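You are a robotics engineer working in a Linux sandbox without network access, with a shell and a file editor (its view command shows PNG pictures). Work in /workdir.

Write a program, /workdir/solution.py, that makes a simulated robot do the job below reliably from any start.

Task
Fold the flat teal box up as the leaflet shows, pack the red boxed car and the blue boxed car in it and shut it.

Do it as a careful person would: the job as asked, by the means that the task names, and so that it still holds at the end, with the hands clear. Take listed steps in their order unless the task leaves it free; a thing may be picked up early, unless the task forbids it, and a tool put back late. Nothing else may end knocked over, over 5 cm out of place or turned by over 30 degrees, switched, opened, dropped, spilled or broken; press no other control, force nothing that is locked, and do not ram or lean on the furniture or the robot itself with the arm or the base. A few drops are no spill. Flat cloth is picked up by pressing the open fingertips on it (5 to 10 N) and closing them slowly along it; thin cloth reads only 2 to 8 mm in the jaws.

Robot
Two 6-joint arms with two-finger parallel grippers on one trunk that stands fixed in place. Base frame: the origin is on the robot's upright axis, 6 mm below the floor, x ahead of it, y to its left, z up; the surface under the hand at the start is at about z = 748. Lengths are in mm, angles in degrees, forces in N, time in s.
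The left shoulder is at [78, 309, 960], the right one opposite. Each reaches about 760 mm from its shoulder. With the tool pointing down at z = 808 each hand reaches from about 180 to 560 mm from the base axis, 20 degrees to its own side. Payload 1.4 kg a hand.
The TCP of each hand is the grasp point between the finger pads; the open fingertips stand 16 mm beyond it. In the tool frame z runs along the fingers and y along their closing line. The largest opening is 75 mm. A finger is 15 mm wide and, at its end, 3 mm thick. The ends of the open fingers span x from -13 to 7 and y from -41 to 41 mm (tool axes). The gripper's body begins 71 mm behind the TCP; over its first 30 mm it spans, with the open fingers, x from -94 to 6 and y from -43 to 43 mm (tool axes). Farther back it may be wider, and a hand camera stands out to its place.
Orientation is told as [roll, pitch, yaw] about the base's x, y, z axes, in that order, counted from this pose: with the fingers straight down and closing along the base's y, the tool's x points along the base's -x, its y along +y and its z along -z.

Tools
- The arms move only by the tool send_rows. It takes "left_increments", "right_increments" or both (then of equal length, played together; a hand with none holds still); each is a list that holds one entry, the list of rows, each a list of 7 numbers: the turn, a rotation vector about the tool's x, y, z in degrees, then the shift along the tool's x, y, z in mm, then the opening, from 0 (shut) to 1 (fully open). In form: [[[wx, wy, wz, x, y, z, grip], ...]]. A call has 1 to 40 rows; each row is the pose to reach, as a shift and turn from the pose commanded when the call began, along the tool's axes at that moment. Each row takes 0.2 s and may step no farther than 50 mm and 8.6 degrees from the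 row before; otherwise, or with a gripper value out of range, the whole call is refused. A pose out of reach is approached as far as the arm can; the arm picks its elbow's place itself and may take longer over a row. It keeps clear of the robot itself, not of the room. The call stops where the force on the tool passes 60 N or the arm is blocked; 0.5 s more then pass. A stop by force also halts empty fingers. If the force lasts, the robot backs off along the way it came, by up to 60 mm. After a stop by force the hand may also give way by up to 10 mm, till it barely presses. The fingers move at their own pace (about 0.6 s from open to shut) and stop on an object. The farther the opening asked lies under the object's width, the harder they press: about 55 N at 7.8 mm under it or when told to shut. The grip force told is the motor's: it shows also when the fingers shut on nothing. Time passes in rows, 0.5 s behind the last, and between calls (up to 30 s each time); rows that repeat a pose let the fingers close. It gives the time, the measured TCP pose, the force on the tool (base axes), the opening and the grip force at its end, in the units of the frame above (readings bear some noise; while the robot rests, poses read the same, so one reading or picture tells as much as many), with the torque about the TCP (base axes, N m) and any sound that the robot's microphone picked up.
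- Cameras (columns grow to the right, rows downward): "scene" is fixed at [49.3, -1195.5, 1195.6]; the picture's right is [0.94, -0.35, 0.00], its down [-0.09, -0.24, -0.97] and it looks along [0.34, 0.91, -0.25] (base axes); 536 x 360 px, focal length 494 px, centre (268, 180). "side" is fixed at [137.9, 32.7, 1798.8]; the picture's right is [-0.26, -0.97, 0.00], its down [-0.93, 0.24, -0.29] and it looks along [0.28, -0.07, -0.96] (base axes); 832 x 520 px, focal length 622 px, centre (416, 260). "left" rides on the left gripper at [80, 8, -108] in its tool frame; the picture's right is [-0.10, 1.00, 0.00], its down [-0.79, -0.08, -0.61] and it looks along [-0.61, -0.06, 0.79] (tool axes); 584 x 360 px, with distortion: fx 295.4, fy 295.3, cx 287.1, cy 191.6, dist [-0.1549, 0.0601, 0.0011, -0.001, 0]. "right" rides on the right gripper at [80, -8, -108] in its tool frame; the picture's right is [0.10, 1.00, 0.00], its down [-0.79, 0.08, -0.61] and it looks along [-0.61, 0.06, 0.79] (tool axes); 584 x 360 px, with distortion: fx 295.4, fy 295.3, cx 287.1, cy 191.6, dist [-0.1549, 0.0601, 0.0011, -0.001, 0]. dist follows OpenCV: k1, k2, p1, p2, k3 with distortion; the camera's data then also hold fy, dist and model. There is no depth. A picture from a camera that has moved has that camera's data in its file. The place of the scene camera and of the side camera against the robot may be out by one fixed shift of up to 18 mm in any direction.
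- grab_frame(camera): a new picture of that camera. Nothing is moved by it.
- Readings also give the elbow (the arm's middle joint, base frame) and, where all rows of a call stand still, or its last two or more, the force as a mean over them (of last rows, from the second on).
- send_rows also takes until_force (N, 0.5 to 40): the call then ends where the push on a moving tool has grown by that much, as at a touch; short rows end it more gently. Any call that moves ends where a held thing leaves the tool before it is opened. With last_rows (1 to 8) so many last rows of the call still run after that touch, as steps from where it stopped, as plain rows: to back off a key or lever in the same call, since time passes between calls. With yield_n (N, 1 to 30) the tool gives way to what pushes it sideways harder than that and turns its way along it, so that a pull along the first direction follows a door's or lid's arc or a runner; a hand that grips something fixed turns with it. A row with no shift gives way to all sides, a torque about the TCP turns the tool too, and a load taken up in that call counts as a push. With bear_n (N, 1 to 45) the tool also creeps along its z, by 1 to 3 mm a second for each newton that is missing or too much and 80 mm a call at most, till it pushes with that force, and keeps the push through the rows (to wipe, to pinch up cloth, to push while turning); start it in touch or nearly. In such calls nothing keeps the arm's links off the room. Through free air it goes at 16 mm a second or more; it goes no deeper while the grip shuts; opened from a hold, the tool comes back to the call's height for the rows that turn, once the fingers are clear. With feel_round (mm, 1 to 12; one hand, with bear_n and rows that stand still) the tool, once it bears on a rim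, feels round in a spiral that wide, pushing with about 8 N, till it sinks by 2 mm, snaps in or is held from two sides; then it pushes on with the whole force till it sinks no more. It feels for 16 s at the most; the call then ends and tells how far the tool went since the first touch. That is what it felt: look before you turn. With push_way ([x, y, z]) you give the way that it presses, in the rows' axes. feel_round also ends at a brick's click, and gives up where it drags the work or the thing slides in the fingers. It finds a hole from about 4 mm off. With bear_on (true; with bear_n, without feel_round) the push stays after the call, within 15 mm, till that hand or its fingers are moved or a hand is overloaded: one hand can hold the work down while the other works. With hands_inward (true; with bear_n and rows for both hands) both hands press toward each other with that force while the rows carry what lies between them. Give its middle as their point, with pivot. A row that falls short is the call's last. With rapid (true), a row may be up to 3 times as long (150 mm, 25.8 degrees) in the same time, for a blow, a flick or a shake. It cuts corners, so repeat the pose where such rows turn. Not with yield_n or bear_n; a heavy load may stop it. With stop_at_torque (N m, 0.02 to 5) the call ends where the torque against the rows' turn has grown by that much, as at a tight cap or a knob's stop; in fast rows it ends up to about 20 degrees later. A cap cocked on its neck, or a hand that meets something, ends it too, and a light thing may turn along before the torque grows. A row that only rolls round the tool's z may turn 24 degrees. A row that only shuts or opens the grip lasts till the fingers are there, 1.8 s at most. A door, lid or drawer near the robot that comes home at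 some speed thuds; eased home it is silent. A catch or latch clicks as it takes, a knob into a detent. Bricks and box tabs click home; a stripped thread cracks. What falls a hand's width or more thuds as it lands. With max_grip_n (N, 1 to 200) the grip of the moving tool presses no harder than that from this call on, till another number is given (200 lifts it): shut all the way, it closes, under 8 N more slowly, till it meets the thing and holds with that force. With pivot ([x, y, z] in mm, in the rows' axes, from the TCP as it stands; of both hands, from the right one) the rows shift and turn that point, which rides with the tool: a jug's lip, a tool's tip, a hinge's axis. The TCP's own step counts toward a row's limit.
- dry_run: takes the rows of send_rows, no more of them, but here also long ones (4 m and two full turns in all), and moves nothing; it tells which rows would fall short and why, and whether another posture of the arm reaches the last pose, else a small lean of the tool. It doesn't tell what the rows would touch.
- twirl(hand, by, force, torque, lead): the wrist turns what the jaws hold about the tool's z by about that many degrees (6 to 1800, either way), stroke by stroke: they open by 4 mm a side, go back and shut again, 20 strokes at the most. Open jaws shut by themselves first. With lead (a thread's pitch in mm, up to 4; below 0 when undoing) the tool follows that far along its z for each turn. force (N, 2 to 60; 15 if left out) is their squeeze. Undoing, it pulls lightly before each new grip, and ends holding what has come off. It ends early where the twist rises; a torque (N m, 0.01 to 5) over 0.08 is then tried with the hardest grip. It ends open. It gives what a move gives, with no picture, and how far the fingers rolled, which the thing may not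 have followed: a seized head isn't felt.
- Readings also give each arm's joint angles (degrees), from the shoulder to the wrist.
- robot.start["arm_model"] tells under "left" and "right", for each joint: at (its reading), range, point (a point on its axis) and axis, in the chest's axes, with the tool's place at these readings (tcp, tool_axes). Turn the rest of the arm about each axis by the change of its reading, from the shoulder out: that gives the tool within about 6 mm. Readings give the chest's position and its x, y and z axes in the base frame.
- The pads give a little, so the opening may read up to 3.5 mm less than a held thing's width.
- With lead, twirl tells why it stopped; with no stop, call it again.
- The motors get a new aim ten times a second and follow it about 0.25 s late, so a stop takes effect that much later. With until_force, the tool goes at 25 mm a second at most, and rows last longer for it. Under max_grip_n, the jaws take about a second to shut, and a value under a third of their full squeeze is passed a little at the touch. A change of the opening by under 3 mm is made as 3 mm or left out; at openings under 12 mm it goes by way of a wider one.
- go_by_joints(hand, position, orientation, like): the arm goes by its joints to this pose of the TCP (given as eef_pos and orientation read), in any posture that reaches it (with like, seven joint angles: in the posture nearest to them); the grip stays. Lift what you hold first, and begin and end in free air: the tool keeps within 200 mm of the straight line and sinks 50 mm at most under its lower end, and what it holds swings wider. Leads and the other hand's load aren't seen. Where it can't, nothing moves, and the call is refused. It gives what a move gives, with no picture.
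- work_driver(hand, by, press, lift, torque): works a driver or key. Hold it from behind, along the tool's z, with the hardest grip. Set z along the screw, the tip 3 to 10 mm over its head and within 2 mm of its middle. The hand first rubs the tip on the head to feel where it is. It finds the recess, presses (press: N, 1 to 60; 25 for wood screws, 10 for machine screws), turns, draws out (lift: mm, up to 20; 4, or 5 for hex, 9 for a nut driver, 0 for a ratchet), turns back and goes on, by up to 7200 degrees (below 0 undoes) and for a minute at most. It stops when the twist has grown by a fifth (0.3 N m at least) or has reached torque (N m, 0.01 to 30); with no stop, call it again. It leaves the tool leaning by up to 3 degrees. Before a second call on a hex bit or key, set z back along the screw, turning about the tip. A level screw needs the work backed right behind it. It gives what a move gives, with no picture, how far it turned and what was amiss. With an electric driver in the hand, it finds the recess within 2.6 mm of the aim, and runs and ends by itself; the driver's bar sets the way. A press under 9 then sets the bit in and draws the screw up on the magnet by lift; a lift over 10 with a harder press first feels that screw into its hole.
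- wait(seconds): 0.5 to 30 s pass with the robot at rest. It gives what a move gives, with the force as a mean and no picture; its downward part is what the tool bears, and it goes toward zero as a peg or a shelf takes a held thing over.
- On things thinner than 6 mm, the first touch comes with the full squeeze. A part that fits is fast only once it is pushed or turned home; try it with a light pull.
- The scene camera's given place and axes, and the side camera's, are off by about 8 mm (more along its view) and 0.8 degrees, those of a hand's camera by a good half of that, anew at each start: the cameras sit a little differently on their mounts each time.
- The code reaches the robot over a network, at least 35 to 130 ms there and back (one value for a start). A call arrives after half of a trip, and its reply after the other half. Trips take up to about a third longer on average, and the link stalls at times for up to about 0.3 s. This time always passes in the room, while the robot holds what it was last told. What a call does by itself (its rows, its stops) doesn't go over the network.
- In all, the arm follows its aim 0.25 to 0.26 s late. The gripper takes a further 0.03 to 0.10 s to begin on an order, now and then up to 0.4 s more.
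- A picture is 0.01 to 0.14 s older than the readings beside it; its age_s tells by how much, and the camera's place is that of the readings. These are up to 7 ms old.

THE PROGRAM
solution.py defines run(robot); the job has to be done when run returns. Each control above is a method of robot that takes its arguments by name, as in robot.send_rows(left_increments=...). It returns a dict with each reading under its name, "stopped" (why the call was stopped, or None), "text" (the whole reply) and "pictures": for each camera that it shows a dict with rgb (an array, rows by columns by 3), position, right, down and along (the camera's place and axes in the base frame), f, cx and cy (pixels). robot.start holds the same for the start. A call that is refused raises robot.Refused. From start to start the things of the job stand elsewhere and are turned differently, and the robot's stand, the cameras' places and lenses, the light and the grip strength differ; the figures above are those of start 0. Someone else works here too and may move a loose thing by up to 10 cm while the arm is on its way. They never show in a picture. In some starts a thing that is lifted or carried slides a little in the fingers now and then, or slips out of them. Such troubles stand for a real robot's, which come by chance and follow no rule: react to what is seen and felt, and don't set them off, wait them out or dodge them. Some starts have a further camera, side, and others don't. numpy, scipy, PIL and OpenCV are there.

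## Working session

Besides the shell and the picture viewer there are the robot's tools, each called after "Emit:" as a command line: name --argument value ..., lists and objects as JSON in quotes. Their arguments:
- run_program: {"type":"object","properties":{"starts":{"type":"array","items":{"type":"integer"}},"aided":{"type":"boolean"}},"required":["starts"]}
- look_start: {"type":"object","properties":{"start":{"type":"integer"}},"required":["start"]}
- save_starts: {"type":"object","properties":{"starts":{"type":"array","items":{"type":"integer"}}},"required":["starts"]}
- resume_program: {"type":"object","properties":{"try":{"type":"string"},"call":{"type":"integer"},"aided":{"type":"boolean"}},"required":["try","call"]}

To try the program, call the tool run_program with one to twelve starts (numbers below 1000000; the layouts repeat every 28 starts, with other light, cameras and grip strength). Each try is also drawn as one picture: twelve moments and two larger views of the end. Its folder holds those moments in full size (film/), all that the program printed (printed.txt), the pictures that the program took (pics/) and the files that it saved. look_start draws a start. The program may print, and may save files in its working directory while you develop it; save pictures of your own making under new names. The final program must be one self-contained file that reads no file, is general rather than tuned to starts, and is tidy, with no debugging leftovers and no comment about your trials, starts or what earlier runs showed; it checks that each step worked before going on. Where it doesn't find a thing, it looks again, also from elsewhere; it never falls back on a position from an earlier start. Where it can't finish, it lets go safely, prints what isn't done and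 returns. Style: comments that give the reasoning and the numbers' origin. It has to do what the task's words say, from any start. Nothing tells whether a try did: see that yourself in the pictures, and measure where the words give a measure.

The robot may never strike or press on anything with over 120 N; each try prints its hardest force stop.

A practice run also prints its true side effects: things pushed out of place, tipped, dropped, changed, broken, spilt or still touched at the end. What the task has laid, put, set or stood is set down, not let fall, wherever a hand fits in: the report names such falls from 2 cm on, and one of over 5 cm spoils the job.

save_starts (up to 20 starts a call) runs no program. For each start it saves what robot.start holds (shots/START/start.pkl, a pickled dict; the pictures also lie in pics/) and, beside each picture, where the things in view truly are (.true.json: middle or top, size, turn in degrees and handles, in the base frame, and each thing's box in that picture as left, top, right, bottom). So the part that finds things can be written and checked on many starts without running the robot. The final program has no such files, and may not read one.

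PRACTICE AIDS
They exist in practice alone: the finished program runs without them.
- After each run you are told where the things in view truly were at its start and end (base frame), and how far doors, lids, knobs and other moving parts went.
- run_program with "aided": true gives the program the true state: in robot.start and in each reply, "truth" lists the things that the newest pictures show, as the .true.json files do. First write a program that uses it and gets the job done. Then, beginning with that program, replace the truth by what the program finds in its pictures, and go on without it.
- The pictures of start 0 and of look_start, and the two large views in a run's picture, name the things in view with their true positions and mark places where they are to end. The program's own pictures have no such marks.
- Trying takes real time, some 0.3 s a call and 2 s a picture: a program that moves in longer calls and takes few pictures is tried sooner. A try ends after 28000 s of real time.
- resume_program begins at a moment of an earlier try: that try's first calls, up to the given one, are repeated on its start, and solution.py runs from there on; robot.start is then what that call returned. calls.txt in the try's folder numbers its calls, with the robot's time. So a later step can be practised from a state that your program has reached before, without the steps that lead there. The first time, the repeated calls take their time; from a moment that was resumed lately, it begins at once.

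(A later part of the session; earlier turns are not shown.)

Emit:
resume_program --try "013_start6" --call 68 --aided true

```text
start 6: the program ran to its end; ended at 1006 s after 71 calls; force stops 0; side effects: none; picture: runs/019_start6/film.png
truly, at the start (base frame, mm): flat teal box middle [438.0, -33.0, 737.0], turned -83.0 degrees; boxed car middle [379.0, 178.0, 750.0], turned -63.0 degrees; flat teal box inside top [440.0, -33.0, 738.0], turned -83.0 degrees; boxed car middle [303.0, -311.0, 751.0], turned -69.0 degrees; carburetor middle [279.0, -494.0, 747.0], turned -96.0 degrees; block battery middle [338.0, 425.0, 745.0], turned -96.0 degrees; knurled top nut middle [337.0, 501.0, 746.0], turned 174.0 degrees; battery cover middle [329.0, 346.0, 747.0], turned -96.0 degrees; crank pulley middle [293.0, -415.0, 744.0], turned -96.0 degrees; square mast middle [473.0, 370.0, 815.0], turned -96.0 degrees; white lamp pod middle [344.0, 591.0, 747.0], turned -96.0 degrees; finned valve cover middle [388.0, -506.0, 745.0], turned -96.0 degrees; intake manifold middle [402.0, -427.0, 746.0], turned -96.0 degrees; start tree base middle [487.0, 539.0, 754.0], turned -96.0 degrees; model engine leaflet middle [551.0, -656.0, 868.0], turned -96.0 degrees
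truly, at the end (base frame, mm): flat teal box middle [357.0, -13.0, 737.0], turned -87.0 degrees; boxed car middle [379.0, 178.0, 750.0], turned -63.0 degrees; flat teal box inside top [359.0, -13.0, 738.0], turned -87.0 degrees; boxed car middle [303.0, -311.0, 751.0], turned -69.0 degrees; flat teal box right side middle [361.0, -104.0, 753.0], turned to 47.3 degrees (shut 90.0, open 0.0); flat teal box left side middle [352.0, 85.0, 737.0], turned to 0.0 degrees (shut 90.0, open 0.0); flat teal box right front ear middle [268.0, -108.0, 752.0], turned to 0.0 degrees (shut 90.0, open 0.0); flat teal box right back ear middle [451.0, -100.0, 752.0], turned to 0.1 degrees (shut 90.0, open 0.0); flat teal box back wall middle [448.0, -9.0, 737.0], turned to -0.0 degrees (shut 90.0, open 0.0); flat teal box left back ear middle [442.0, 89.0, 737.0], turned to 0.1 degrees (shut 90.0, open 0.0); flat teal box front wall middle [266.0, -17.0, 737.0], turned to 0.0 degrees (shut 90.0, open 0.0); flat teal box left front ear middle [260.0, 81.0, 737.0], turned to 0.0 degrees (shut 90.0, open 0.0); flat teal box wall top middle [241.0, -18.0, 737.0], turned to -0.0 degrees (shut 90.0, open 0.0); flat teal box inner wall middle [217.0, -19.0, 737.0], turned to -0.0 degrees (shut 90.0, open 0.0); flat teal box lid middle [533.0, -5.0, 737.0], turned to 0.0 degrees (shut 90.0, open 0.0); flat teal box left lid wing middle [532.0, 83.0, 737.0], turned to 0.0 degrees (shut 90.0, open 0.0)
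truly, parts that move: flat teal box front wall turns from 90 (shut) to 0 (open) degrees: 0 at the start, 0 to 0.1 on the way, 0 at the end; flat teal box left side turns from 90 (shut) to 0 (open) degrees: 0 at the start, 0 to 0 on the way, 0 at the end; flat teal box back wall turns from 90 (shut) to 0 (open) degrees: -0 at the start, -0 to -0 on the way, -0 at the end; flat teal box right side turns from 90 (shut) to 0 (open) degrees: 0 at the start, 0 to 101.4 on the way, 47.3 at the end; flat teal box wall top turns from 90 (shut) to 0 (open) degrees: 0 at the start, 0 to 0 on the way, -0 at the end; flat teal box left front ear turns from 90 (shut) to 0 (open) degrees: 0 at the start, 0 to 0.1 on the way, 0 at the end; flat teal box right front ear turns from 90 (shut) to 0 (open) degrees: 0 at the start, 0 to 0 on the way, 0 at the end; flat teal box inner wall turns from 90 (shut) to 0 (open) degrees: 0 at the start, 0 to 0 on the way, -0 at the end
look right 153 154 d [-0.4 -0.3 -0.5] [-0.4  0.1 -0.1]
{'RS': 10.4}
look right 141 143 d [ 0.2 -2.6  0.6] [0.1 0.  0.2]
{'RS': 14.8}
look right 191 217 d [ 1.8  3.1 -1.2] [ 0.2  0.1 -0.1]
191.1 90 peak 81.4 tip [ -3.  -78.5  38.8] F [ 0.3  8.1 -0.8] Fn 8.1 ff 8.1 set 42.1 [359.0, -6.0, 737.0, 0.0, 0]
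227.6 90 peak 91.1 tip [ -2.6 -72.4  39.6] F [0.3 5.4 0.4] Fn 5.4 ff 8.1 set 43.0 [359.0, -6.0, 737.0, 0.0, 0]
264.5 90 peak 97.5 tip [ -2.8 -68.6  41.3] F [0.4 4.3 0.6] Fn 4.3 ff 8.1 set 43.2 [359.0, -6.0, 737.0, 0.0, 0]
331.9 90 peak 99.5 tip [ -2.4 -67.2  41.2] F [0.4 3.6 1. ] Fn 3.6 ff 8.1 set 39.4 [359.0, -5.0, 737.0, 0.0, 0]
460.0 90 peak 98.7 tip [ -2.5 -67.6  41.7] F [0.4 3.8 0.6] Fn 3.8 ff 8.1 set 40.5 [359.0, -5.0, 737.0, 0.0, 0]
STOP 107 stopped in row 1 (right hand): the held thing left the tool; the commanded pose is now the measured one
710.0 90 peak 59.8 tip [ -1.8 -56.   47.3] F [0.4 0.5 1.4] Fn 0.5 ff 8.1 set 41.3 [357.0, -13.0, 737.0, 3.0, 0]
717.2 120 peak 47.3 tip [ -2.1 -42.1  37.9] F [ 0.2 -0.  -0.6] Fn 0.3 ff 8.1 set 47.3 [357.0, -13.0, 737.0, 3.0, 0]
785.0 120 peak 47.3 tip [ -1.8 -42.3  38.6] F [ 0.2  0.3 -1. ] Fn 0.8 ff 8.1 set 47.3 [357.0, -13.0, 737.0, 3.0, 0]
914.0 120 peak 47.3 tip [ -2.  -40.1  39. ] F [ 0.3 -0.3 -0.6] Fn 0.1 ff 8.1 set 47.3 [357.0, -13.0, 737.0, 3.0, 0]
{'box': [357.0, -13.0, 737.0, 3.0, 0], 'RS': 47.3}
{'box': [357.0, -13.0, 737.0, 3.0, 0], 'RS': 47.3}
{'box': [357.0, -13.0, 737.0, 3.0, 0], 'RS': 47.3}
```

```bash
cd /workdir && ls && wc -l *.py && cat core.py
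```

```text
__pycache__
avg.npy
avg.py
cal1.py
cal2.py
cal3.py
cal4.py
core.py
dry.py
geo.py
lib0.py
mont.py
pics
plan1.py
rect.py
runs
shots
solution.py
start0
steps.py
tab.py
tips.py
v
vis0.py
   24 avg.py
   15 cal1.py
   35 cal2.py
   38 cal3.py
   29 cal4.py
  129 core.py
   20 dry.py
   34 geo.py
   98 lib0.py
   15 mont.py
   37 plan1.py
   15 rect.py
   26 solution.py
   57 steps.py
   19 tab.py
   45 tips.py
  133 vis0.py
  769 total
from vis0 import *
from tips import mount,find_tip,finger_pts,PAR
from scipy.optimize import least_squares
import os
np.set_printoptions(precision=1,suppress=True,linewidth=170)
def rv(w): return Rot.from_rotvec(w,degrees=True).as_matrix()
def unrv(R): return Rot.from_matrix(R).as_rotvec(degrees=True)
def grav(K,q):
    p,R,P,A=K.fk(q,True)
    ms=[(1.0,(P[1]+P[2])/2,1),(1.0,(P[2]+P[3])/2,2),(0.4,(P[3]+P[4])/2,3),(0.4,P[5],4),(0.8,p+R@[-40,0,-85],5)]
    return np.array([sum(A[j]@np.cross(c-P[j],[0,0,-9.81*m]) for m,c,k in ms if k>=j) for j in range(6)])/1000
QM=np.array([25,40,95,45,90,0.]); GM=np.array([0,7,4,1,0,0.])
SIG=np.r_[1.5,1.5,1.5,4,2,4, .5,1,.5,.5,.5,.2, 1e-3,.08,.1,.4,.6,.1, 4,4,4,.4,.4,.4]
TIP=np.array([0,0,16.]); KJ=np.array([80,80,80,10,10,10.])
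class Hand:
    def __init__(s,start,h):
        s.h=h; s.sg=1 if h=='left' else -1; s.K=Kin(start,h); s.x=np.zeros(24); s.q=s.K.at.copy(); s.read(start)
        s.cmd=s.raw; s.qc=s.q.copy(); s.grip=min(1,s.w/75); s.aim=s.pose(); s.W=np.zeros(6); s.bias=np.zeros(6)
    def read(s,r):
        h=s.h; s.raw=np.array(r[h+'_eef_pos'],float),rpy(*r[h+'_orientation']); s.w=r[h+'_grip_width']; s.F=np.array(r[h+'_ft_force'])
        s.q=s.K.ik(*s.raw,np.array(r[h+'_joint angles'])[s.K.idx])[0]
    def feat(s,q): return np.radians(q-QM),grav(s.K,q)-GM*np.sign(grav(s.K,QM))
    def dq(s,q,x=None,f=None):
        x=s.x if x is None else x; e,g=s.feat(q) if f is None else f
        return x[:6]+x[6:12]*e+x[12:18]*g
    def pose(s,q=None,x=None,f=None):
        q=s.q if q is None else q; return s.K.fk(q+s.dq(q,x,f))
    def mnt(s,x=None):
        x=s.x if x is None else x; Rm,pm=mount(s.h); return Rm@rv(x[21:24]),pm+x[18:21]
    def cam(s,q=None,x=None,f=None):
        p,R=s.pose(q,x,f); Rm,pm=s.mnt(x); return R@Rm,p+R@pm
    def solve(s,p,R,q0):
        qt,e,_=s.K.ik(p,R,q0+s.dq(q0)); q=qt-s.dq(qt); q=qt-s.dq(q)
        return q,e,np.minimum(q-s.K.rng[:,0],s.K.rng[:,1]-q).min()
def lerp(a,b,step,rstep):
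    w=unrv(a[1].T@b[1]); n=max(1,int(np.ceil(np.linalg.norm(b[0]-a[0])/step)),int(np.ceil(np.linalg.norm(w)/rstep)),int(np.ceil(np.linalg.norm(a[3][:3]-b[3][:3])/2.5)))
    return n,w
class Rig:
    def __init__(s,robot):
        s.r=robot; s.last=robot.start; s.H={h:Hand(robot.start,h) for h in('left','right')}; s.L=s.H['left'];s.R=s.H['right']; s.n=0; s.ang={}; s.pics=[]
        s.box={}
    def __getstate__(s): return {k:v for k,v in s.__dict__.items() if k not in('r','pics','last')}
    def save(s,name): pickle.dump(s,open(f'state_{name}.pkl','wb')); print('saved',name,'call',s.n)
    @staticmethod
    def load(robot,path):
        s=pickle.load(open(path,'rb')); s.r=robot; s.last=robot.start; s.pics=[]
        for H in s.H.values(): H.__dict__.setdefault('W',np.zeros(6)); H.__dict__.setdefault('bias',np.zeros(6))
        return s
    def play(s,P,**kw):
        N=len(next(iter(P.values())))
        for i in range(0,N,40):
            rows={};new={}
            for h,path in P.items():
                H=s.H[h]; q=H.qc; p0,Ra=H.cmd; rr=[]
                for p,R,g,W in path[i:i+40]:
                    q,e,m=H.solve(p,R,q); q=q+np.degrees(H.K.jac(q).T@W/1000/KJ)+H.bias; m=np.minimum(q-H.K.rng[:,0],H.K.rng[:,1]-q).min()
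                    if e>1 or m<1: raise RuntimeError(f'reach {h} {p} {torpy(R)} {q} {e} {m}')
                    pc,Rc=H.K.fk(q); rr.append([*map(float,unrv(Ra.T@Rc)),*map(float,Ra.T@(pc-p0)),float(np.clip(g,0,1))])
                rows[h+'_increments']=[rr]; new[h]=((pc,Rc),q,(p,R),g,W)
            s.last=s.r.send_rows(**rows,**kw); s.n+=1
            for h,v in new.items(): H=s.H[h]; H.cmd,H.qc,H.aim,H.grip,H.W=v
            for H in s.H.values(): H.read(s.last)
            if 'commanded pose is now the measured' in s.last['text']:
                for h in P: H=s.H[h]; H.cmd=H.raw; H.qc=H.q.copy(); H.aim=H.pose(); H.W=np.zeros(6)
                print('STOP',s.n,s.last['stopped']); s.move(**{h:path[-1] for h,path in P.items()},step=12); return
            with open('log.pkl','ab') as f: pickle.dump({h:(H.qc,H.q,H.F,s.last[h+'_torque'],H.w,s.last['t']) for h,H in s.H.items()},f)
            note=[l for l in s.last['text'].split('\n') if not l.startswith(('left','right','chest','t:'))]
            if note: print('NOTE',s.n,note)
    def move(s,step=30,rstep=7,hold=0,kw={},**T):
        # each target: (p,R,g) or list of them
        T={h:[(*w,np.zeros(6))[:4] for w in (t if isinstance(t,list) else [t])] for h,t in T.items()}; M=max(map(len,T.values())); P={h:[] for h in T}
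        cur={h:(*s.H[h].aim,s.H[h].grip,s.H[h].W) for h in T}
        for k in range(M):
            nx={h:t[min(k,len(t)-1)] for h,t in T.items()}; n=max(lerp(cur[h],nx[h],step,rstep)[0] for h in T)
            for h in T:
                a,b=cur[h],nx[h]; w=unrv(a[1].T@b[1])
                P[h]+=[(a[0]+(b[0]-a[0])*j/n,a[1]@rv(w*j/n),a[2]+(b[2]-a[2])*j/n,a[3]+(b[3]-a[3])*j/n) for j in range(1,n+1)]
            cur=nx
        for h in T: P[h]+=[P[h][-1]]*hold
        s.play(P,**kw)
    def grab(s,c):
        r=s.r.grab_frame(camera=c); s.n+=1; s.tr=r; return r['pictures'][c]
    def at(s,h,uvz,R,pt=TIP,g=0,F=(0,0,0)):
        o,B=s.box[h]; R=B@R; r=R@np.array(pt,float); F=B@np.array(F,float); return (o+B@np.array(uvz,float)-r,R,g,np.r_[F,np.cross(r,F)])
    def force(s,h,pt=TIP):
        H=s.H[h]; J=H.K.jac(H.q); r=H.pose()[1]@np.array(pt,float); Jp=(J[:3]+np.cross(J[3:].T,r).T)/1000; w=1/np.array([.4,.4,.4,.1,.08,.08])
        return s.box[h][1].T@np.linalg.lstsq(Jp.T*w[:,None],w*KJ*np.radians(H.qc-H.bias-H.q),rcond=None)[0]
    def learn(s,h,k=1): H=s.H[h]; H.bias=H.bias+k*(H.qc-H.q-H.bias)
    def rel(s,h,pt=TIP):
        o,B=s.box[h]; p,R=s.H[h].pose(); return B.T@(p+R@np.array(pt,float)-o)
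    def sight(s,h,wide=False):
        H=s.H[h]; c=s.grab(h); o,B=s.box[h]; Rw,pw=H.cam(); Rc,pc=B.T@Rw,B.T@(pw-o); m=finger_mask(c,h,H.w,8)
        if wide: Rc=coarse(c,Rc,pc,s.ang,m)
        R2,p2,inf=fit(c,Rc,pc,s.ang,m)
        return dict(h=h,c=c,q=H.q.copy(),R=R2,p=p2,A=inf['A'],n=int(np.sum(abs(inf['r'])<1)),nv=inf['nv'],f=H.feat(H.q))
    def calibrate(s,views):
        tips={}
        for h,H in s.H.items():
            C=[v['c'] for v in views if v['h']==h]; m=np.percentile(np.array([c['rgb'] for c in C]),70,axis=0)
            G=np.minimum(m.max(2),130).astype(np.float32); tips[h]=np.array([find_tip(G,C[0],h,sg)[0] for sg in(-1,1)]),C[0]
        AP=np.array([finger_pts(sg,PAR,76.4)[2:4].mean(0) for sg in(-1,1)]); o0,B0=s.box['left']; lever=np.array([0,-20,145.])
        def res(x,rep=False):
            X={'left':x[:24],'right':x[24:48]}; o=o0+x[48:51]; B=B0@rv([0,0,x[51]]); out=[]
            for v in views:
                Rw,pw=s.H[v['h']].cam(v['q'],X[v['h']],v['f']); Rc,pc=B.T@Rw,B.T@(pw-o)
                out.append(np.r_[unrv(v['R'].T@Rc)/.2,(pc+Rc@lever-v['p']-v['R']@lever)/.8])
            if rep: return np.array(out)*np.r_[[.2]*3,[.8]*3]
            for h,H in s.H.items(): out+=[X[h]/SIG,(proj(tips[h][1],*H.mnt(X[h]),AP)-tips[h][0]).ravel()/.3]
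            return np.concatenate(out)
        x=least_squares(res,np.zeros(52),max_nfev=10).x
        s.L.x,s.R.x=x[:24],x[24:48]; b=(o0+x[48:51],B0@rv([0,0,x[51]])); s.box={'left':b,'right':b}
        for H in s.H.values(): H.aim=H.pose(H.qc)
        e=res(x,True); print('cal',e.std(0).round(2),'box',b[0],unrv(b[1])[2].round(2),s.L.x[:6],s.R.x[:6],s.L.x[18:21],s.R.x[18:21])
    def survey(s):
        o,B=s.box['left']; views=[]
        park={'left':(np.array([300,280,950.]),rpy(0,-10,-20),1),'right':(np.array([300,-280,950.]),rpy(0,-10,20),1)}
        s.move(**park)
        for h,H in s.H.items():
            sg=H.sg
            for roll,pitch,yaw,z,u,v in((0,0,20,150,0,0),(25,-15,10,90,20,0),(35,10,-10,60,-20,20),(0,-30,60,70,0,0),(0,10,90,80,30,0),(-10,-5,45,60,-60,0),(15,-20,0,60,60,0)):
                R=rpy(-sg*roll,pitch,-sg*yaw); aim=o+B@[u,sg*v,0]; d=R@[-.5,0,.86]; p=aim+d/d[2]*(z+115)-R@[80,0,-108]
                q,e,m=H.solve(p,R,H.qc)
                if e>1 or m<6: print('skip',h,roll,pitch,yaw); continue
                s.move(**{h:(p,R,1)},hold=1); views.append(s.sight(h,True))
            s.move(**{h:[(H.aim[0]*[1,1,0]+[0,0,900],rpy(0,-20,-sg*20),1),park[h]]})
        s.calibrate(views)
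    def look(s,h,wide=False):
        v=s.sight(h,wide); Rw,pw=s.H[h].cam(); B=Rw@v['R'].T; o=pw-B@v['p']; o0,B0=s.box[h]
        print('look',h,v['n'],v['nv'],'d',B0.T@(o-o0),unrv(B0.T@B)); return o,B
```

```bash
cd /workdir && cat lib0.py vis0.py steps.py tips.py
```

```text
import numpy as np, pickle
from scipy.spatial.transform import Rotation as Rot
R0=np.diag([-1.,1,-1])
def rpy(r,p,y): return Rot.from_euler('xyz',[r,p,y],degrees=True).as_matrix()@R0
def torpy(R): return Rot.from_matrix(R@R0).as_euler('xyz',degrees=True)
class Bot:
    def __init__(s,robot):
        s.r=robot; s.last=robot.start; s.log=[]
        s.cmd={h:s.meas(h) for h in('left','right')}
        s.grip={h:s.last[h+'_grip_width']/75 for h in('left','right')}
    def meas(s,h): return np.array(s.last[h+'_eef_pos'],float),rpy(*s.last[h+'_orientation'])
    def rows(s,h,poses):
        p0,R0_=s.cmd[h]
        return [[*map(float,Rot.from_matrix(R0_.T@R).as_rotvec(degrees=True)),*map(float,R0_.T@(p-p0)),float(g)] for p,R,g in poses]
    def move(s,step=30,rstep=7,hold=0,kw={},**t):
        n=1
        for h,(p,R,g) in t.items():
            p0,Ra=s.cmd[h]
            n=max(n,int(np.ceil(np.linalg.norm(np.array(p)-p0)/step)),int(np.ceil(np.degrees(Rot.from_matrix(Ra.T@R).magnitude())/rstep)))
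        P={}
        for h,(p,R,g) in t.items():
            p0,Ra=s.cmd[h]; w=Rot.from_matrix(Ra.T@R).as_rotvec()
            P[h]=[(p0+(np.array(p)-p0)*min(1,k/n),Ra@Rot.from_rotvec(w*min(1,k/n)).as_matrix(),g) for k in range(1,n+1+hold)]
        return s.play(P,**kw)
    def play(s,P,**kw):
        N=len(next(iter(P.values())))
        for i in range(0,N,40):
            s.last=s.r.send_rows(**{h+'_increments':[s.rows(h,q[i:i+40])] for h,q in P.items()},**kw)
            for h,q in P.items():
                p,R,g=q[i:i+40][-1]; s.cmd[h]=(p,R); s.grip[h]=g
            s.log.append({k:v for k,v in s.last.items() if k!='pictures'})
            if s.last['stopped']: print('STOP',s.last['stopped']); break
        return s.last
    def rep(s,h,tag=''):
        p,R=s.meas(h); pc,Rc=s.cmd[h]
        print(tag,h,'t',s.last['t'],'p',p,'err',np.round(p-pc,1),'rerr',np.round(Rot.from_matrix(R@Rc.T).as_rotvec(degrees=True),1),'F',s.last[h+'_ft_force'],'w',s.last[h+'_grip_width'])
def rotv(a,deg):
    a=np.array(a,float); return Rot.from_rotvec(a/np.linalg.norm(a)*np.radians(deg)).as_matrix()
class Kin:
    def __init__(s,start,h):
        m=start['arm_model'][h]; s.idx=[0,1,3,4,5,6]
        s.at=np.array(m['at'])[s.idx]; s.rng=np.array(m['range'])[s.idx]
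        s.pt=np.array(m['point'])[s.idx]+start['chest position']; ax=np.array(m['axis'])[s.idx]; s.ax=ax/np.linalg.norm(ax,axis=1)[:,None]
        s.tcp=np.array(m['tcp'])+start['chest position']; s.R=Rot.from_matrix(np.array(m['tool_axes']).T).as_matrix()
    def fk(s,q,full=False):
        R=np.eye(3);t=np.zeros(3);P=[];A=[]
        for i in range(6):
            P.append(R@s.pt[i]+t);A.append(R@s.ax[i])
            a=s.ax[i];th=np.radians(q[i]-s.at[i]);K=np.array([[0,-a[2],a[1]],[a[2],0,-a[0]],[-a[1],a[0],0]])
            Ri=np.eye(3)+np.sin(th)*K+(1-np.cos(th))*K@K
            t=R@(s.pt[i]-Ri@s.pt[i])+t;R=R@Ri
        p=R@s.tcp+t
        return (p,R@s.R,np.array(P),np.array(A)) if full else (p,R@s.R)
    def jac(s,q):
        p,R,P,A=s.fk(q,True); return np.vstack([np.cross(A,p-P).T,A.T])
    def ik(s,p,R,q=None):
        q=np.array([0,30,90,60,90,0.]) if q is None else np.array(q,float)
        for it in range(60):
            pp,RR,P,A=s.fk(q,True)
            e=np.r_[p-pp,200*Rot.from_matrix(R@RR.T).as_rotvec()]
            if np.linalg.norm(e)<0.05: break
            J=np.vstack([np.cross(A,pp-P).T,200*A.T])
            d=np.degrees(np.linalg.solve(J.T@J+25*np.eye(6),J.T@e))
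            q=q+d*min(1,20/np.abs(d).max())
        return q,np.linalg.norm(e),np.minimum(q-s.rng[:,0],s.rng[:,1]-q).min()
import cv2
def project(c,P):
    P=np.asarray(P,float)-c['position']
    z=P@c['along']; x=P@c['right']/z; y=P@c['down']/z
    if 'dist' in c:
        k1,k2,p1,p2,k3=c['dist']; r=np.minimum(x*x+y*y,3); d=1+k1*r+k2*r*r
        x,y=x*d+2*p1*x*y+p2*(r+2*x*x),y*d+p1*(r+2*y*y)+2*p2*x*y
    return np.stack([c['f']*x+c['cx'],c.get('fy',c['f'])*y+c['cy']],-1)
def rectify(c,o,ex,ey,xr,yr,k=4,grid=10):
    X,Y=np.meshgrid(np.arange(xr[0],xr[1],1/k),np.arange(yr[0],yr[1],1/k))
    uv=project(c,np.array(o)+X[...,None]*np.array(ex)+Y[...,None]*np.array(ey)).astype(np.float32)
    im=cv2.remap(np.ascontiguousarray(c['rgb'][:,:,::-1]),uv[...,0]-.5,uv[...,1]-.5,cv2.INTER_CUBIC)
    if grid:
        o2=im.copy()
        for x in range(int(np.ceil(xr[0]/grid))*grid,xr[1],grid):
            cv2.line(o2,(int((x-xr[0])*k),0),(int((x-xr[0])*k),9999),(0,255,255) if x%50 else (0,0,255),1)
            if x%20==0: cv2.putText(im,str(x),(int((x-xr[0])*k)+1,10),0,.35,(0,255,0),1);cv2.putText(o2,str(x),(int((x-xr[0])*k)+1,10),0,.35,(0,255,0),1)
        for y in range(int(np.ceil(yr[0]/grid))*grid,yr[1],grid):
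            cv2.line(o2,(0,int((y-yr[0])*k)),(9999,int((y-yr[0])*k)),(0,255,255) if y%50 else (0,0,255),1)
            if y%20==0: cv2.putText(im,str(y),(0,int((y-yr[0])*k)),0,.35,(0,255,0),1);cv2.putText(o2,str(y),(0,int((y-yr[0])*k)),0,.35,(0,255,0),1)
        im=cv2.addWeighted(im,.75,o2,.25,0)
    return im
SHORT={'left side':'LS','right side':'RS','left front ear':'LFE','right front ear':'RFE','left back ear':'LBE','right back ear':'RBE','front wall':'FW','wall top':'WT','inner wall':'IW','back wall':'BW','lid':'LID','left lid wing':'LW','right lid wing':'RW','lid flap':'FL'}
def truth(r):
    o={}
    for t in r.get('truth',[]):
        n=t['name']
        if n=='flat teal box': o['box']=[*t['centre'],t['yaw']+90,t['tilt']]
        elif n[14:] in SHORT and abs(t['now'])>0.4: o[SHORT[n[14:]]]=t['now']
    return o
def boxframe(r):
    t=[t for t in r['truth'] if t['name']=='flat teal box'][0]
    return np.array([*t['centre'][:2],t['centre'][2]-1.5]),rotv([0,0,1],t['yaw']+90)
from lib0 import *
from scipy.ndimage import map_coordinates
def mirror(half): return half+[(u,-v) for u,v in half[::-1]]
def flip(poly): return [(u,-v) for u,v in poly[::-1]]
SIDE=[(-66.5,76.5),(66.5,76.5),(66.5,120),(-66.5,120)]
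FE=[(-65.6,80),(-65.6,118.2),(-102,118.2),(-121,108),(-121,80)]
BE=[(65.6,80),(116.3,80),(116.3,108),(98,118),(65.6,118)]
WING=[(120,71.8),(234,71.8),(222,106.8),(157,106.8),(145,100.5),(135,94),(126,85.5),(121.5,79)]
PANELS={
 'base':(None,None,None,mirror([(69,76.5),(-69,76.5)])),
 'LS':('base',(0,76.5),(1,0),SIDE),'RS':('base',(0,-76.5),(-1,0),flip(SIDE)),
 'LFE':('LS',(-65.6,0),(0,1),FE),'RFE':('RS',(-65.6,0),(0,1),flip(FE)),
 'LBE':('LS',(65.6,0),(0,-1),BE),'RBE':('RS',(65.6,0),(0,-1),flip(BE)),
 'FW':('base',(-69,0),(0,1),mirror([(-69,77.3),(-111.9,77.3)])),
 'WT':('FW',(-111.9,0),(0,1),mirror([(-111.9,74),(-118.8,74)])),
 'IW':('WT',(-118.8,0),(0,1),mirror([(-118.8,74),(-160.3,71.5),(-160.3,59.5),(-163.2,59.5),(-163.2,25.5),(-160.3,25.5)])),
 'BW':('base',(69.2,0),(0,-1),mirror([(112.1,76.5),(69.2,76.5)])),
 'LID':('BW',(112.1,0),(0,-1),mirror([(240.5,72.3),(112.1,72.3)])),
 'LW':('LID',(0,71.8),(1,0),WING),'RW':('LID',(0,-71.8),(-1,0),flip(WING)),
 'FL':('LID',(240.5,0),(0,-1),mirror([(276.3,55),(240.5,67)])),
}
def frames(ang):
    F={'base':(np.eye(3),np.zeros(3))}
    for n,(par,pv,ax,_) in PANELS.items():
        if par:
            R=rotv([*ax,0],ang.get(n,0)); c=np.array([*pv,1.5]); Rp,tp=F[par]
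            F[n]=(Rp@R,Rp@(c-R@c)+tp)
    return F
def inpoly(P,poly):
    poly=np.asarray(poly,float); x,y=P[:,0,None],P[:,1,None]; a=poly; b=np.roll(poly,-1,0)
    with np.errstate(all='ignore'):
        c=((a[:,1]>y)!=(b[:,1]>y))&(x<(b[:,0]-a[:,0])*(y-a[:,1])/(b[:,1]-a[:,1])+a[:,0])
    return c.sum(1)%2==1
def edge_samples(step=3.):
    out=[]
    for n,(_,_,_,poly) in PANELS.items():
        p=np.array(poly,float); area=np.sum(p[:,0]*np.roll(p[:,1],-1)-p[:,1]*np.roll(p[:,0],-1))
        for i,(a,b) in enumerate(zip(p,np.roll(p,-1,0))):
            L=np.linalg.norm(b-a)
            if L<5: continue
            t=(b-a)/L; nn=np.array([t[1],-t[0]])*np.sign(area); k=max(1,int((L-3)/step))
            for s in (np.arange(k)+.5)/k*(L-3)+1.5:
                q=a+t*s; o=(q+nn*1.0)[None]
                if any(inpoly(o,PANELS[m][3])[0] for m in PANELS): continue
                out.append((n,q,t,nn,i))
    return out
ES=edge_samples()
E_N=np.array([e[0] for e in ES]);E_P=np.array([e[1] for e in ES]);E_T=np.array([e[2] for e in ES]);E_O=np.array([e[3] for e in ES]);E_I=np.array([e[4] for e in ES])
def teal(rgb):
    f=rgb.astype(np.float32); return (f[...,1]+f[...,2]-2*f[...,0])/(f.sum(2)+40)
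def hit(F,eye,P,skip=None):
    """first panel crossing along eye->P (param t) """
    T=np.full(len(P),np.inf)
    for n,(R,t) in F.items():
        e=(eye-t)@R; q=(P-t)@R
        with np.errstate(all='ignore'): s=(1.5-e[2])/(q[:,2]-e[2])
        m=(s>0)&inpoly((e+(q-e)*s[:,None])[:,:2],PANELS[n][3])
        if skip is not None: m&=skip!=n
        T=np.where(m,np.minimum(T,s),T)
    return T
def campose(c): return np.array([c['right'],c['down'],c['along']]).T,np.array(c['position'],float)
def proj(c,Rc,pc,P): return project({**c,'position':pc,'right':Rc[:,0],'down':Rc[:,1],'along':Rc[:,2]},P)
def finger_mask(c,h,w,grow=5):
    Rc=np.array([[-.1,1,0],[-.79,-.08,-.61],[-.61,-.06,.79]]).T*[[1],[1],[1]]; pc=np.array([80,8,-108.])
    if h=='right': Rc=np.array([[.1,1,0],[-.79,.08,-.61],[-.61,.06,.79]]).T; pc=np.array([80,-8,-108.])
    m=np.zeros(c['rgb'].shape[:2],np.uint8)
    for s in(-1,1):
        P=np.array([(x,s*(w/2+y),z) for z,x0,t in((17,-7,3),(-20,-42,12),(-58,-94,29)) for x in(x0,7) for y in(0,t)],float)
        cv2.fillConvexPoly(m,cv2.convexHull(proj(c,Rc,pc,P).astype(np.int32)),1)
    m[295:]=1
    return cv2.dilate(m,np.ones((2*grow+1,)*2,np.uint8))
def coarse(c,Rc,pc,ang,mask,reach=45):
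    t=teal(c['rgb']); T=np.clip((t-0.08)/0.08,-1,1)*(mask==0); F=frames(ang); best=None
    T=cv2.copyMakeBorder(cv2.resize(T.astype(np.float32),None,fx=.5,fy=.5,interpolation=cv2.INTER_AREA),*[reach//2]*4,cv2.BORDER_CONSTANT,value=0)
    for roll in (-6,-3,0,3,6):
        R=Rc@rotv([0,0,1],roll); m=np.zeros((c['rgb'].shape[0]//2,c['rgb'].shape[1]//2),np.uint8)
        for n,(Rp,tp) in F.items():
            p=np.array(PANELS[n][3],float); p=np.concatenate([np.linspace(a,b,4,endpoint=False) for a,b in zip(p,np.roll(p,-1,0))])
            P=np.c_[p,np.full(len(p),1.5)]@Rp.T+tp
            if ((P-pc)@R[:,2]).min()<10: continue
            cv2.fillPoly(m,[(proj(c,R,pc,P)/2).round().astype(np.int32)],1)
        k=m.astype(np.float32); k=k-cv2.GaussianBlur(k,(0,0),6)
        S=cv2.matchTemplate(T,k,cv2.TM_CCORR); _,v,_,loc=cv2.minMaxLoc(S)
        if best is None or v>best[0]: best=(v,R,2*(np.array(loc)-reach//2))
    _,R,d=best
    return R@Rot.from_rotvec([d[1]/c['f'],-d[0]/c['f'],0]).as_matrix()
def model_points(ang,eye,sel=None):
    F=frames(ang); P=np.zeros((len(ES),3));Tn=P.copy();O=P.copy()
    for n,(R,t) in F.items():
        m=E_N==n; e=(eye-t)@R
        facing=np.sum((e[:2]-E_P[m])*E_O[m],1)>0
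        z=np.where(facing==(e[2]>1.5),ZB,3-ZB) if 0 else np.where(facing,ZB,3.) if e[2]>1.5 else np.where(facing,3-ZB,0.)
        P[m]=np.c_[E_P[m],z]@R.T+t; Tn[m]=E_T[m]@R[:,:2].T; O[m]=E_O[m]@R[:,:2].T
    return F,P,Tn,O
ZB=1.5
def measure(c,t,Rc,pc,ang,mask,rng):
    F,P,Tn,O=model_points(ang,pc)
    uv=proj(c,Rc,pc,P); d=proj(c,Rc,pc,P+Tn)-uv; n=np.c_[d[:,1],-d[:,0]]; n/=np.linalg.norm(n,axis=1)[:,None]+1e-9
    n*=np.sign(np.sum(n*(proj(c,Rc,pc,P+O)-uv),1))[:,None]
    H,W=t.shape; ok=((P-pc)@Rc[:,2]>20)&(uv[:,0]>4)&(uv[:,0]<W-5)&(uv[:,1]>4)&(uv[:,1]<H-5)
    ok[ok]&=mask[uv[ok,1].astype(int),uv[ok,0].astype(int)]==0
    dist=np.linalg.norm(P-pc,axis=1)
    ok&=hit(F,pc,P,E_N)>1-4/dist
    for k in(2.5,5,8): ok&=np.isinf(hit(F,pc,P+O*k))
    i=np.where(ok)[0]; s=np.arange(-rng-1.5,rng+1.6,.5)
    q=uv[i,None]+n[i,None]*s[None,:,None]
    pr=map_coordinates(t,[q[...,1]-.5,q[...,0]-.5],order=1,mode='nearest')
    g=pr[:,:-4]-pr[:,4:]; sg=s[2:-2]
    g=g*(pr[:,:-4]>0.03)
    j=np.argmax((g*np.exp(-.5*(sg/rng)**2))[:,1:-1],1)+1; r=np.arange(len(i)); a,b,cc=g[r,j-1],g[r,j],g[r,j+1]
    off=sg[j]+.5*np.clip(.5*(a-cc)/np.minimum(a-2*b+cc,-1e-6),-1,1)
    good=b>0.1
    return i[good],(uv[i]+n[i]*off[:,None])[good],n[i][good],len(i)
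def fit(c,Rc,pc,ang,mask,ranges=(14,8,4,2.5,2.5)):
    t=teal(c['rgb']); R0_,p0=Rc,pc
    for rng in ranges:
        i,tg,n,nv=measure(c,t,Rc,pc,ang,mask,rng)
        P=model_points(ang,pc)[1][i]
        for it in range(4):
            def res(x): return np.sum((proj(c,Rc@Rot.from_rotvec(x[:3]).as_matrix(),pc+x[3:],P)-tg)*n,1)
            r=res(np.zeros(6)); h=[1e-4]*3+[1e-2]*3; J=np.array([(res(np.eye(6)[k]*h[k])-r)/h[k] for k in range(6)]).T
            w=1/(1+(r/(rng/5))**2)
            A=J.T@(J*w[:,None])+np.diag([100]*3+[.002]*3)
            x=-np.linalg.solve(A,J.T@(w*r)); Rc=Rc@Rot.from_rotvec(x[:3]).as_matrix(); pc=pc+x[3:]
    return Rc,pc,dict(i=i,r=r,tg=tg,n=n,nv=nv,A=A,P=P)
def draw(c,Rc,pc,ang,info=None,k=2,mask=None):
    im=cv2.resize(c['rgb'][:,:,::-1],None,fx=k,fy=k,interpolation=cv2.INTER_CUBIC)
    for u in proj(c,Rc,pc,model_points(ang,pc)[1]): cv2.circle(im,tuple((u*k).clip(-1e4,1e4).astype(int)),1,(0,0,255),-1)
    if info:
        for u in info['tg']: cv2.circle(im,tuple((u*k).astype(int)),1,(255,255,255),-1)
    if mask is not None:
        cs,_=cv2.findContours(cv2.resize(mask,None,fx=k,fy=k),0,1); cv2.drawContours(im,cs,-1,(255,0,255),1)
    return im
from core import *
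def tool(z,x):
    z=np.array(z,float); z/=np.linalg.norm(z); x=np.array(x,float); x-=z*(x@z); x/=np.linalg.norm(x); return np.array([x,np.cross(z,x),z]).T
U,V,Z=np.eye(3); sn,cs=lambda a:np.sin(np.radians(a)),lambda a:np.cos(np.radians(a))
def T(b,tag,h=None,pt=TIP):
    t=truth(b.last); print(tag,*([b.rel(h,pt),b.H[h].w] if h else []),t.pop('box',''),t)
def sync(b):
    b.grab('side'); t=truth(b.tr); t.pop('box',0); b.ang=t
def relook(b,h,wide=False):
    b.box[h]=b.look(h,wide)
def drag(b,h,xy,yaw):
    H=b.H[h]
    for it in range(4):
        o,B=b.box[h]; y0=np.degrees(np.arctan2(B[1,0],B[0,0])); d=np.array(xy)-o[:2]
        if np.linalg.norm(d)<6 and abs(yaw-y0)<2: return
        R=tool(-Z,-U); F=(0,0,-8)
        b.move(**{h:b.at(h,(0,0,50),R,g=1)},hold=1); b.move(**{h:[b.at(h,(0,0,3),R,g=1),b.at(h,(0,0,3),R,g=1,F=F)]},step=12)
        p0,R0_=H.pose(); goal=(np.r_[xy,o[2]],rv([0,0,yaw-y0])@B); b.box[h]=goal; lead=np.zeros(3)
        for k in range(3):
            b.move(**{h:b.at(h,(0,0,3),R,g=1,F=F+goal[1].T@lead)},step=8,rstep=3,hold=1)
            p,Rn=H.pose(); Q=Rn@R0_.T; now=p+Q@(o-p0); e=(goal[0]-now)*[1,1,0]; print(' drag',e)
            if np.linalg.norm(e)<4: break
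            lead=lead+.2*e
        turn=unrv(Q)[2]; b.box[h]=(np.r_[now[:2],o[2]],rv([0,0,turn])@B)
        b.move(**{h:[b.at(h,(0,0,3),R,g=1,F=F),b.at(h,(0,0,3),R,g=1),b.at(h,(0,0,110),R,g=1)]},hold=1); relook(b,h,True)
def straddle(b,h,c,n,L,cam,phi0,d,amax,N=12,Fd=18,log=True):
    # c: point of the crease (table level), n: outward unit vector
    H=b.H[h]; c=np.array(c,float); R0_=tool(-Z,cam); ax=np.cross(n,Z); side=-np.sign(R0_[:,1]@n)
    hh=L*sn(phi0)+1.5*(1-cs(phi0)); a0=-np.degrees(np.arctan(3.3/(d+L+6)))
    def geo(al):
        dl=np.degrees(np.arcsin(min(1,(hh+d*sn(al-a0))/L))); return d*cs(al)+L*cs(dl)+1.5*sn(dl),al-a0+dl
    def P(al,w,z=3,F=0,g=None): return b.at(h,c-n*d+Z*z,rotv(ax,al)@R0_,(0,side*(w/2+1),16),w/75 if g is None else g,(0,0,-F))
    w0=geo(a0)[0]; wo=min(75,w0+9); up=max(14,hh+10); top=min(100,max(70,b.rel(h)[2]))
    b.move(**{h:[P(a0,wo,top),P(a0,wo,70)]},hold=2,kw=dict(max_grip_n=N)); b.learn(h,.7); relook(b,h)
    b.move(**{h:[P(a0,wo,up)]},step=15); b.move(**{h:[P(a0,wo,3),P(a0,wo,3,Fd)]},step=6)
    if log: T(b,'down',h,(0,side*H.w/2,16))
    b.move(**{h:[P(a0,w,3,Fd) for w in np.linspace(wo,w0,4)[1:]]+[P(a0,w0,3,Fd,0)]},hold=3)
    if log: T(b,'shut',h,(0,side*H.w/2,16))
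    b.move(**{h:[P(a,geo(a)[0],3,Fd,0) for a in np.linspace(a0,amax,int((amax-a0)/3)+1)[1:]]},hold=1)
    w1,ph=geo(amax)
    if log: T(b,f'top want {w1:.1f} {ph:.0f}',h,(0,side*H.w/2,16))
    b.move(**{h:[P(amax,min(75,w1+8),3,Fd),P(amax-8,min(75,w1+14),3,Fd/2),P(amax-12,75,3,0),P(amax-12,75,15),P(5,75,70)]},step=15)
    if log: T(b,'left')
def pinchwall(b,h,c,n,L,cam,phi0,over,N=25,Fd=10,log=True):
    H=b.H[h]; c=np.array(c,float); R0_=tool(-Z,cam); ax=np.cross(n,Z); side=-np.sign(R0_[:,1]@n)
    def P(al,w,d,z=3,F=0,g=None): return b.at(h,c-n*d+Z*z,rotv(ax,al)@R0_,(0,side*(w/2+.5),16),w/75 if g is None else g,(0,0,-F))
    d=max(7,7-L*cs(phi0)); w0=d+max(0,L*cs(phi0))+2; wo=w0+7
    b.move(**{h:[P(0,wo,d,max(70,b.rel(h)[2])),P(0,wo,d,70)]},hold=2,kw=dict(max_grip_n=N)); b.learn(h,.7); relook(b,h)
    b.move(**{h:[P(0,wo,d,15)]},step=12); b.move(**{h:[P(0,wo,d,3),P(0,wo,d,3,Fd)]},step=6)
    if log: T(b,'down',h,(0,side*H.w/2,16))
    b.move(**{h:[P(0,w,min(d,w-1.5),3,Fd) for w in np.linspace(wo,3,int(wo/4))[1:]]+[P(0,3,1.5,3,Fd,0)]},hold=4)
    if log: T(b,'shut',h,(0,side*H.w/2,16))
    b.move(**{h:P(over,3,1.5,3,Fd,0)},rstep=3,hold=1)
    if log: T(b,'over %s'%unrv((b.box[h][1].T@H.pose()[1])@R0_.T),h,(0,side*H.w/2,16))
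    b.move(**{h:[P(over-16,3,1.5,3,Fd,0)]},rstep=4)
    b.move(**{h:[P(over-16,20,10,3,0)]},hold=2); b.move(**{h:[P(0,20,10,70,0)]},step=15)
    if log: T(b,'left')
from vis0 import *
from scipy.optimize import least_squares
np.set_printoptions(precision=2,suppress=True,linewidth=170)
def mount(h):
    s=1 if h=='left' else -1
    return Rot.from_euler('xyz',[-37.76,0,90+5.59*s],degrees=True).as_matrix(),np.array([80,8.*s,-108])
def finger_pts(s,par,w=75):
    xf,xb,t0,t1,xb1,t2,xb2,x2=par
    return np.array([(x,s*(w/2+y),z) for z,x0,x1,t in((16,xb,xf,t0),(0,xb1,xf+(x2-xf)*.5,t1),(-12,xb2,x2,t2)) for x in(x0,x1) for y in(0,t)],float)
PAR=[4,-3,2.2,5,-20,8.5,-32,5]
def sil(c,Rm,pm,s,par):
    uv=proj(c,Rm,pm,finger_pts(s,par)); hull=cv2.convexHull(uv.astype(np.float32))[:,0].astype(float); return uv,hull
def find_tip(G,c,h,s):
    Rm,pm=mount(h); uv,hull=sil(c,Rm,pm,s,PAR); apex=uv[2:4].mean(0)
    k=4; m=np.zeros((34*k,44*k),np.uint8); o=np.floor(apex)-[22,10]
    cv2.fillConvexPoly(m,((hull-o)*k*16-8).round().astype(np.int32),1,shift=4)
    T=-cv2.resize(m.astype(np.float32),(44,34),interpolation=cv2.INTER_AREA)
    r=28; x0,y0=o.astype(int); S=cv2.matchTemplate(G[y0-r:y0+34+r,x0-r:x0+44+r],T,cv2.TM_CCOEFF_NORMED)
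    S=cv2.resize(S,None,fx=8,fy=8,interpolation=cv2.INTER_CUBIC); _,v,_,l=cv2.minMaxLoc(S)
    d=(np.array(l)+.5)/8-.5-r
    return apex+d,v,hull+d
if __name__=='__main__':
  out={'left':[],'right':[]}; ims=[]
  for s in range(28):
    d=pickle.load(open(f'shots/{s}/start.pkl','rb'))
    for h in out:
        c=d['pictures'][h]; G=np.minimum(c['rgb'].max(2),130).astype(np.float32)
        t=[find_tip(G,c,h,sg) for sg in(-1,1)]
        if min(x[1] for x in t)>.75:
            Rm,pm=mount(h); P=np.array([finger_pts(sg,PAR)[2:4].mean(0) for sg in(-1,1)])
            r=least_squares(lambda x:np.r_[(proj(c,Rm@Rot.from_rotvec(x[3:],degrees=True).as_matrix(),pm+x[:3],P)-[t[0][0],t[1][0]]).ravel()/.3,x[:3]/4,x[3:]/.4],np.zeros(6))
            out[h].append(r.x)
  for h in out: a=np.array(out[h]); print(h,len(a),a.mean(0),a.std(0))
  for s in (6,20):
    st,P=pickle.load(open(f'runs/007_start{s}/pics.pkl','rb'))
    for h in('right','left'):
        C=[c for hh,c,l,_ in P if hh==h and l[h+'_grip_width']>74]; c=C[0]
        m=np.percentile(np.array([c['rgb'] for c in C]),70,axis=0).astype(np.uint8); G=np.minimum(m.max(2),130).astype(np.float32)
        t=[find_tip(G,c,h,sg) for sg in(-1,1)]; Rm,pm=mount(h); Pp=np.array([finger_pts(sg,PAR)[2:4].mean(0) for sg in(-1,1)])
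        r=least_squares(lambda x:np.r_[(proj(c,Rm@Rot.from_rotvec(x[3:],degrees=True).as_matrix(),pm+x[:3],Pp)-[t[0][0],t[1][0]]).ravel()/.3,x[:3]/4,x[3:]/.4],np.zeros(6))
        print(s,h,t[0][1],t[1][1],'in cam axes',Rm.T@r.x[:3],r.x[3:])
        for a,_,hull in t:
            x0,y0=(a-[22,10]).astype(int); im=cv2.resize(m[y0:y0+44,x0:x0+44,::-1],None,fx=8,fy=8,interpolation=cv2.INTER_CUBIC)
            cv2.polylines(im,[((hull-[x0,y0])*8).astype(np.int32)],True,(0,0,255)); ims.append(im)
  cv2.imwrite('v/a.png',np.vstack([np.hstack(ims[:4]),np.hstack(ims[4:])]))
```

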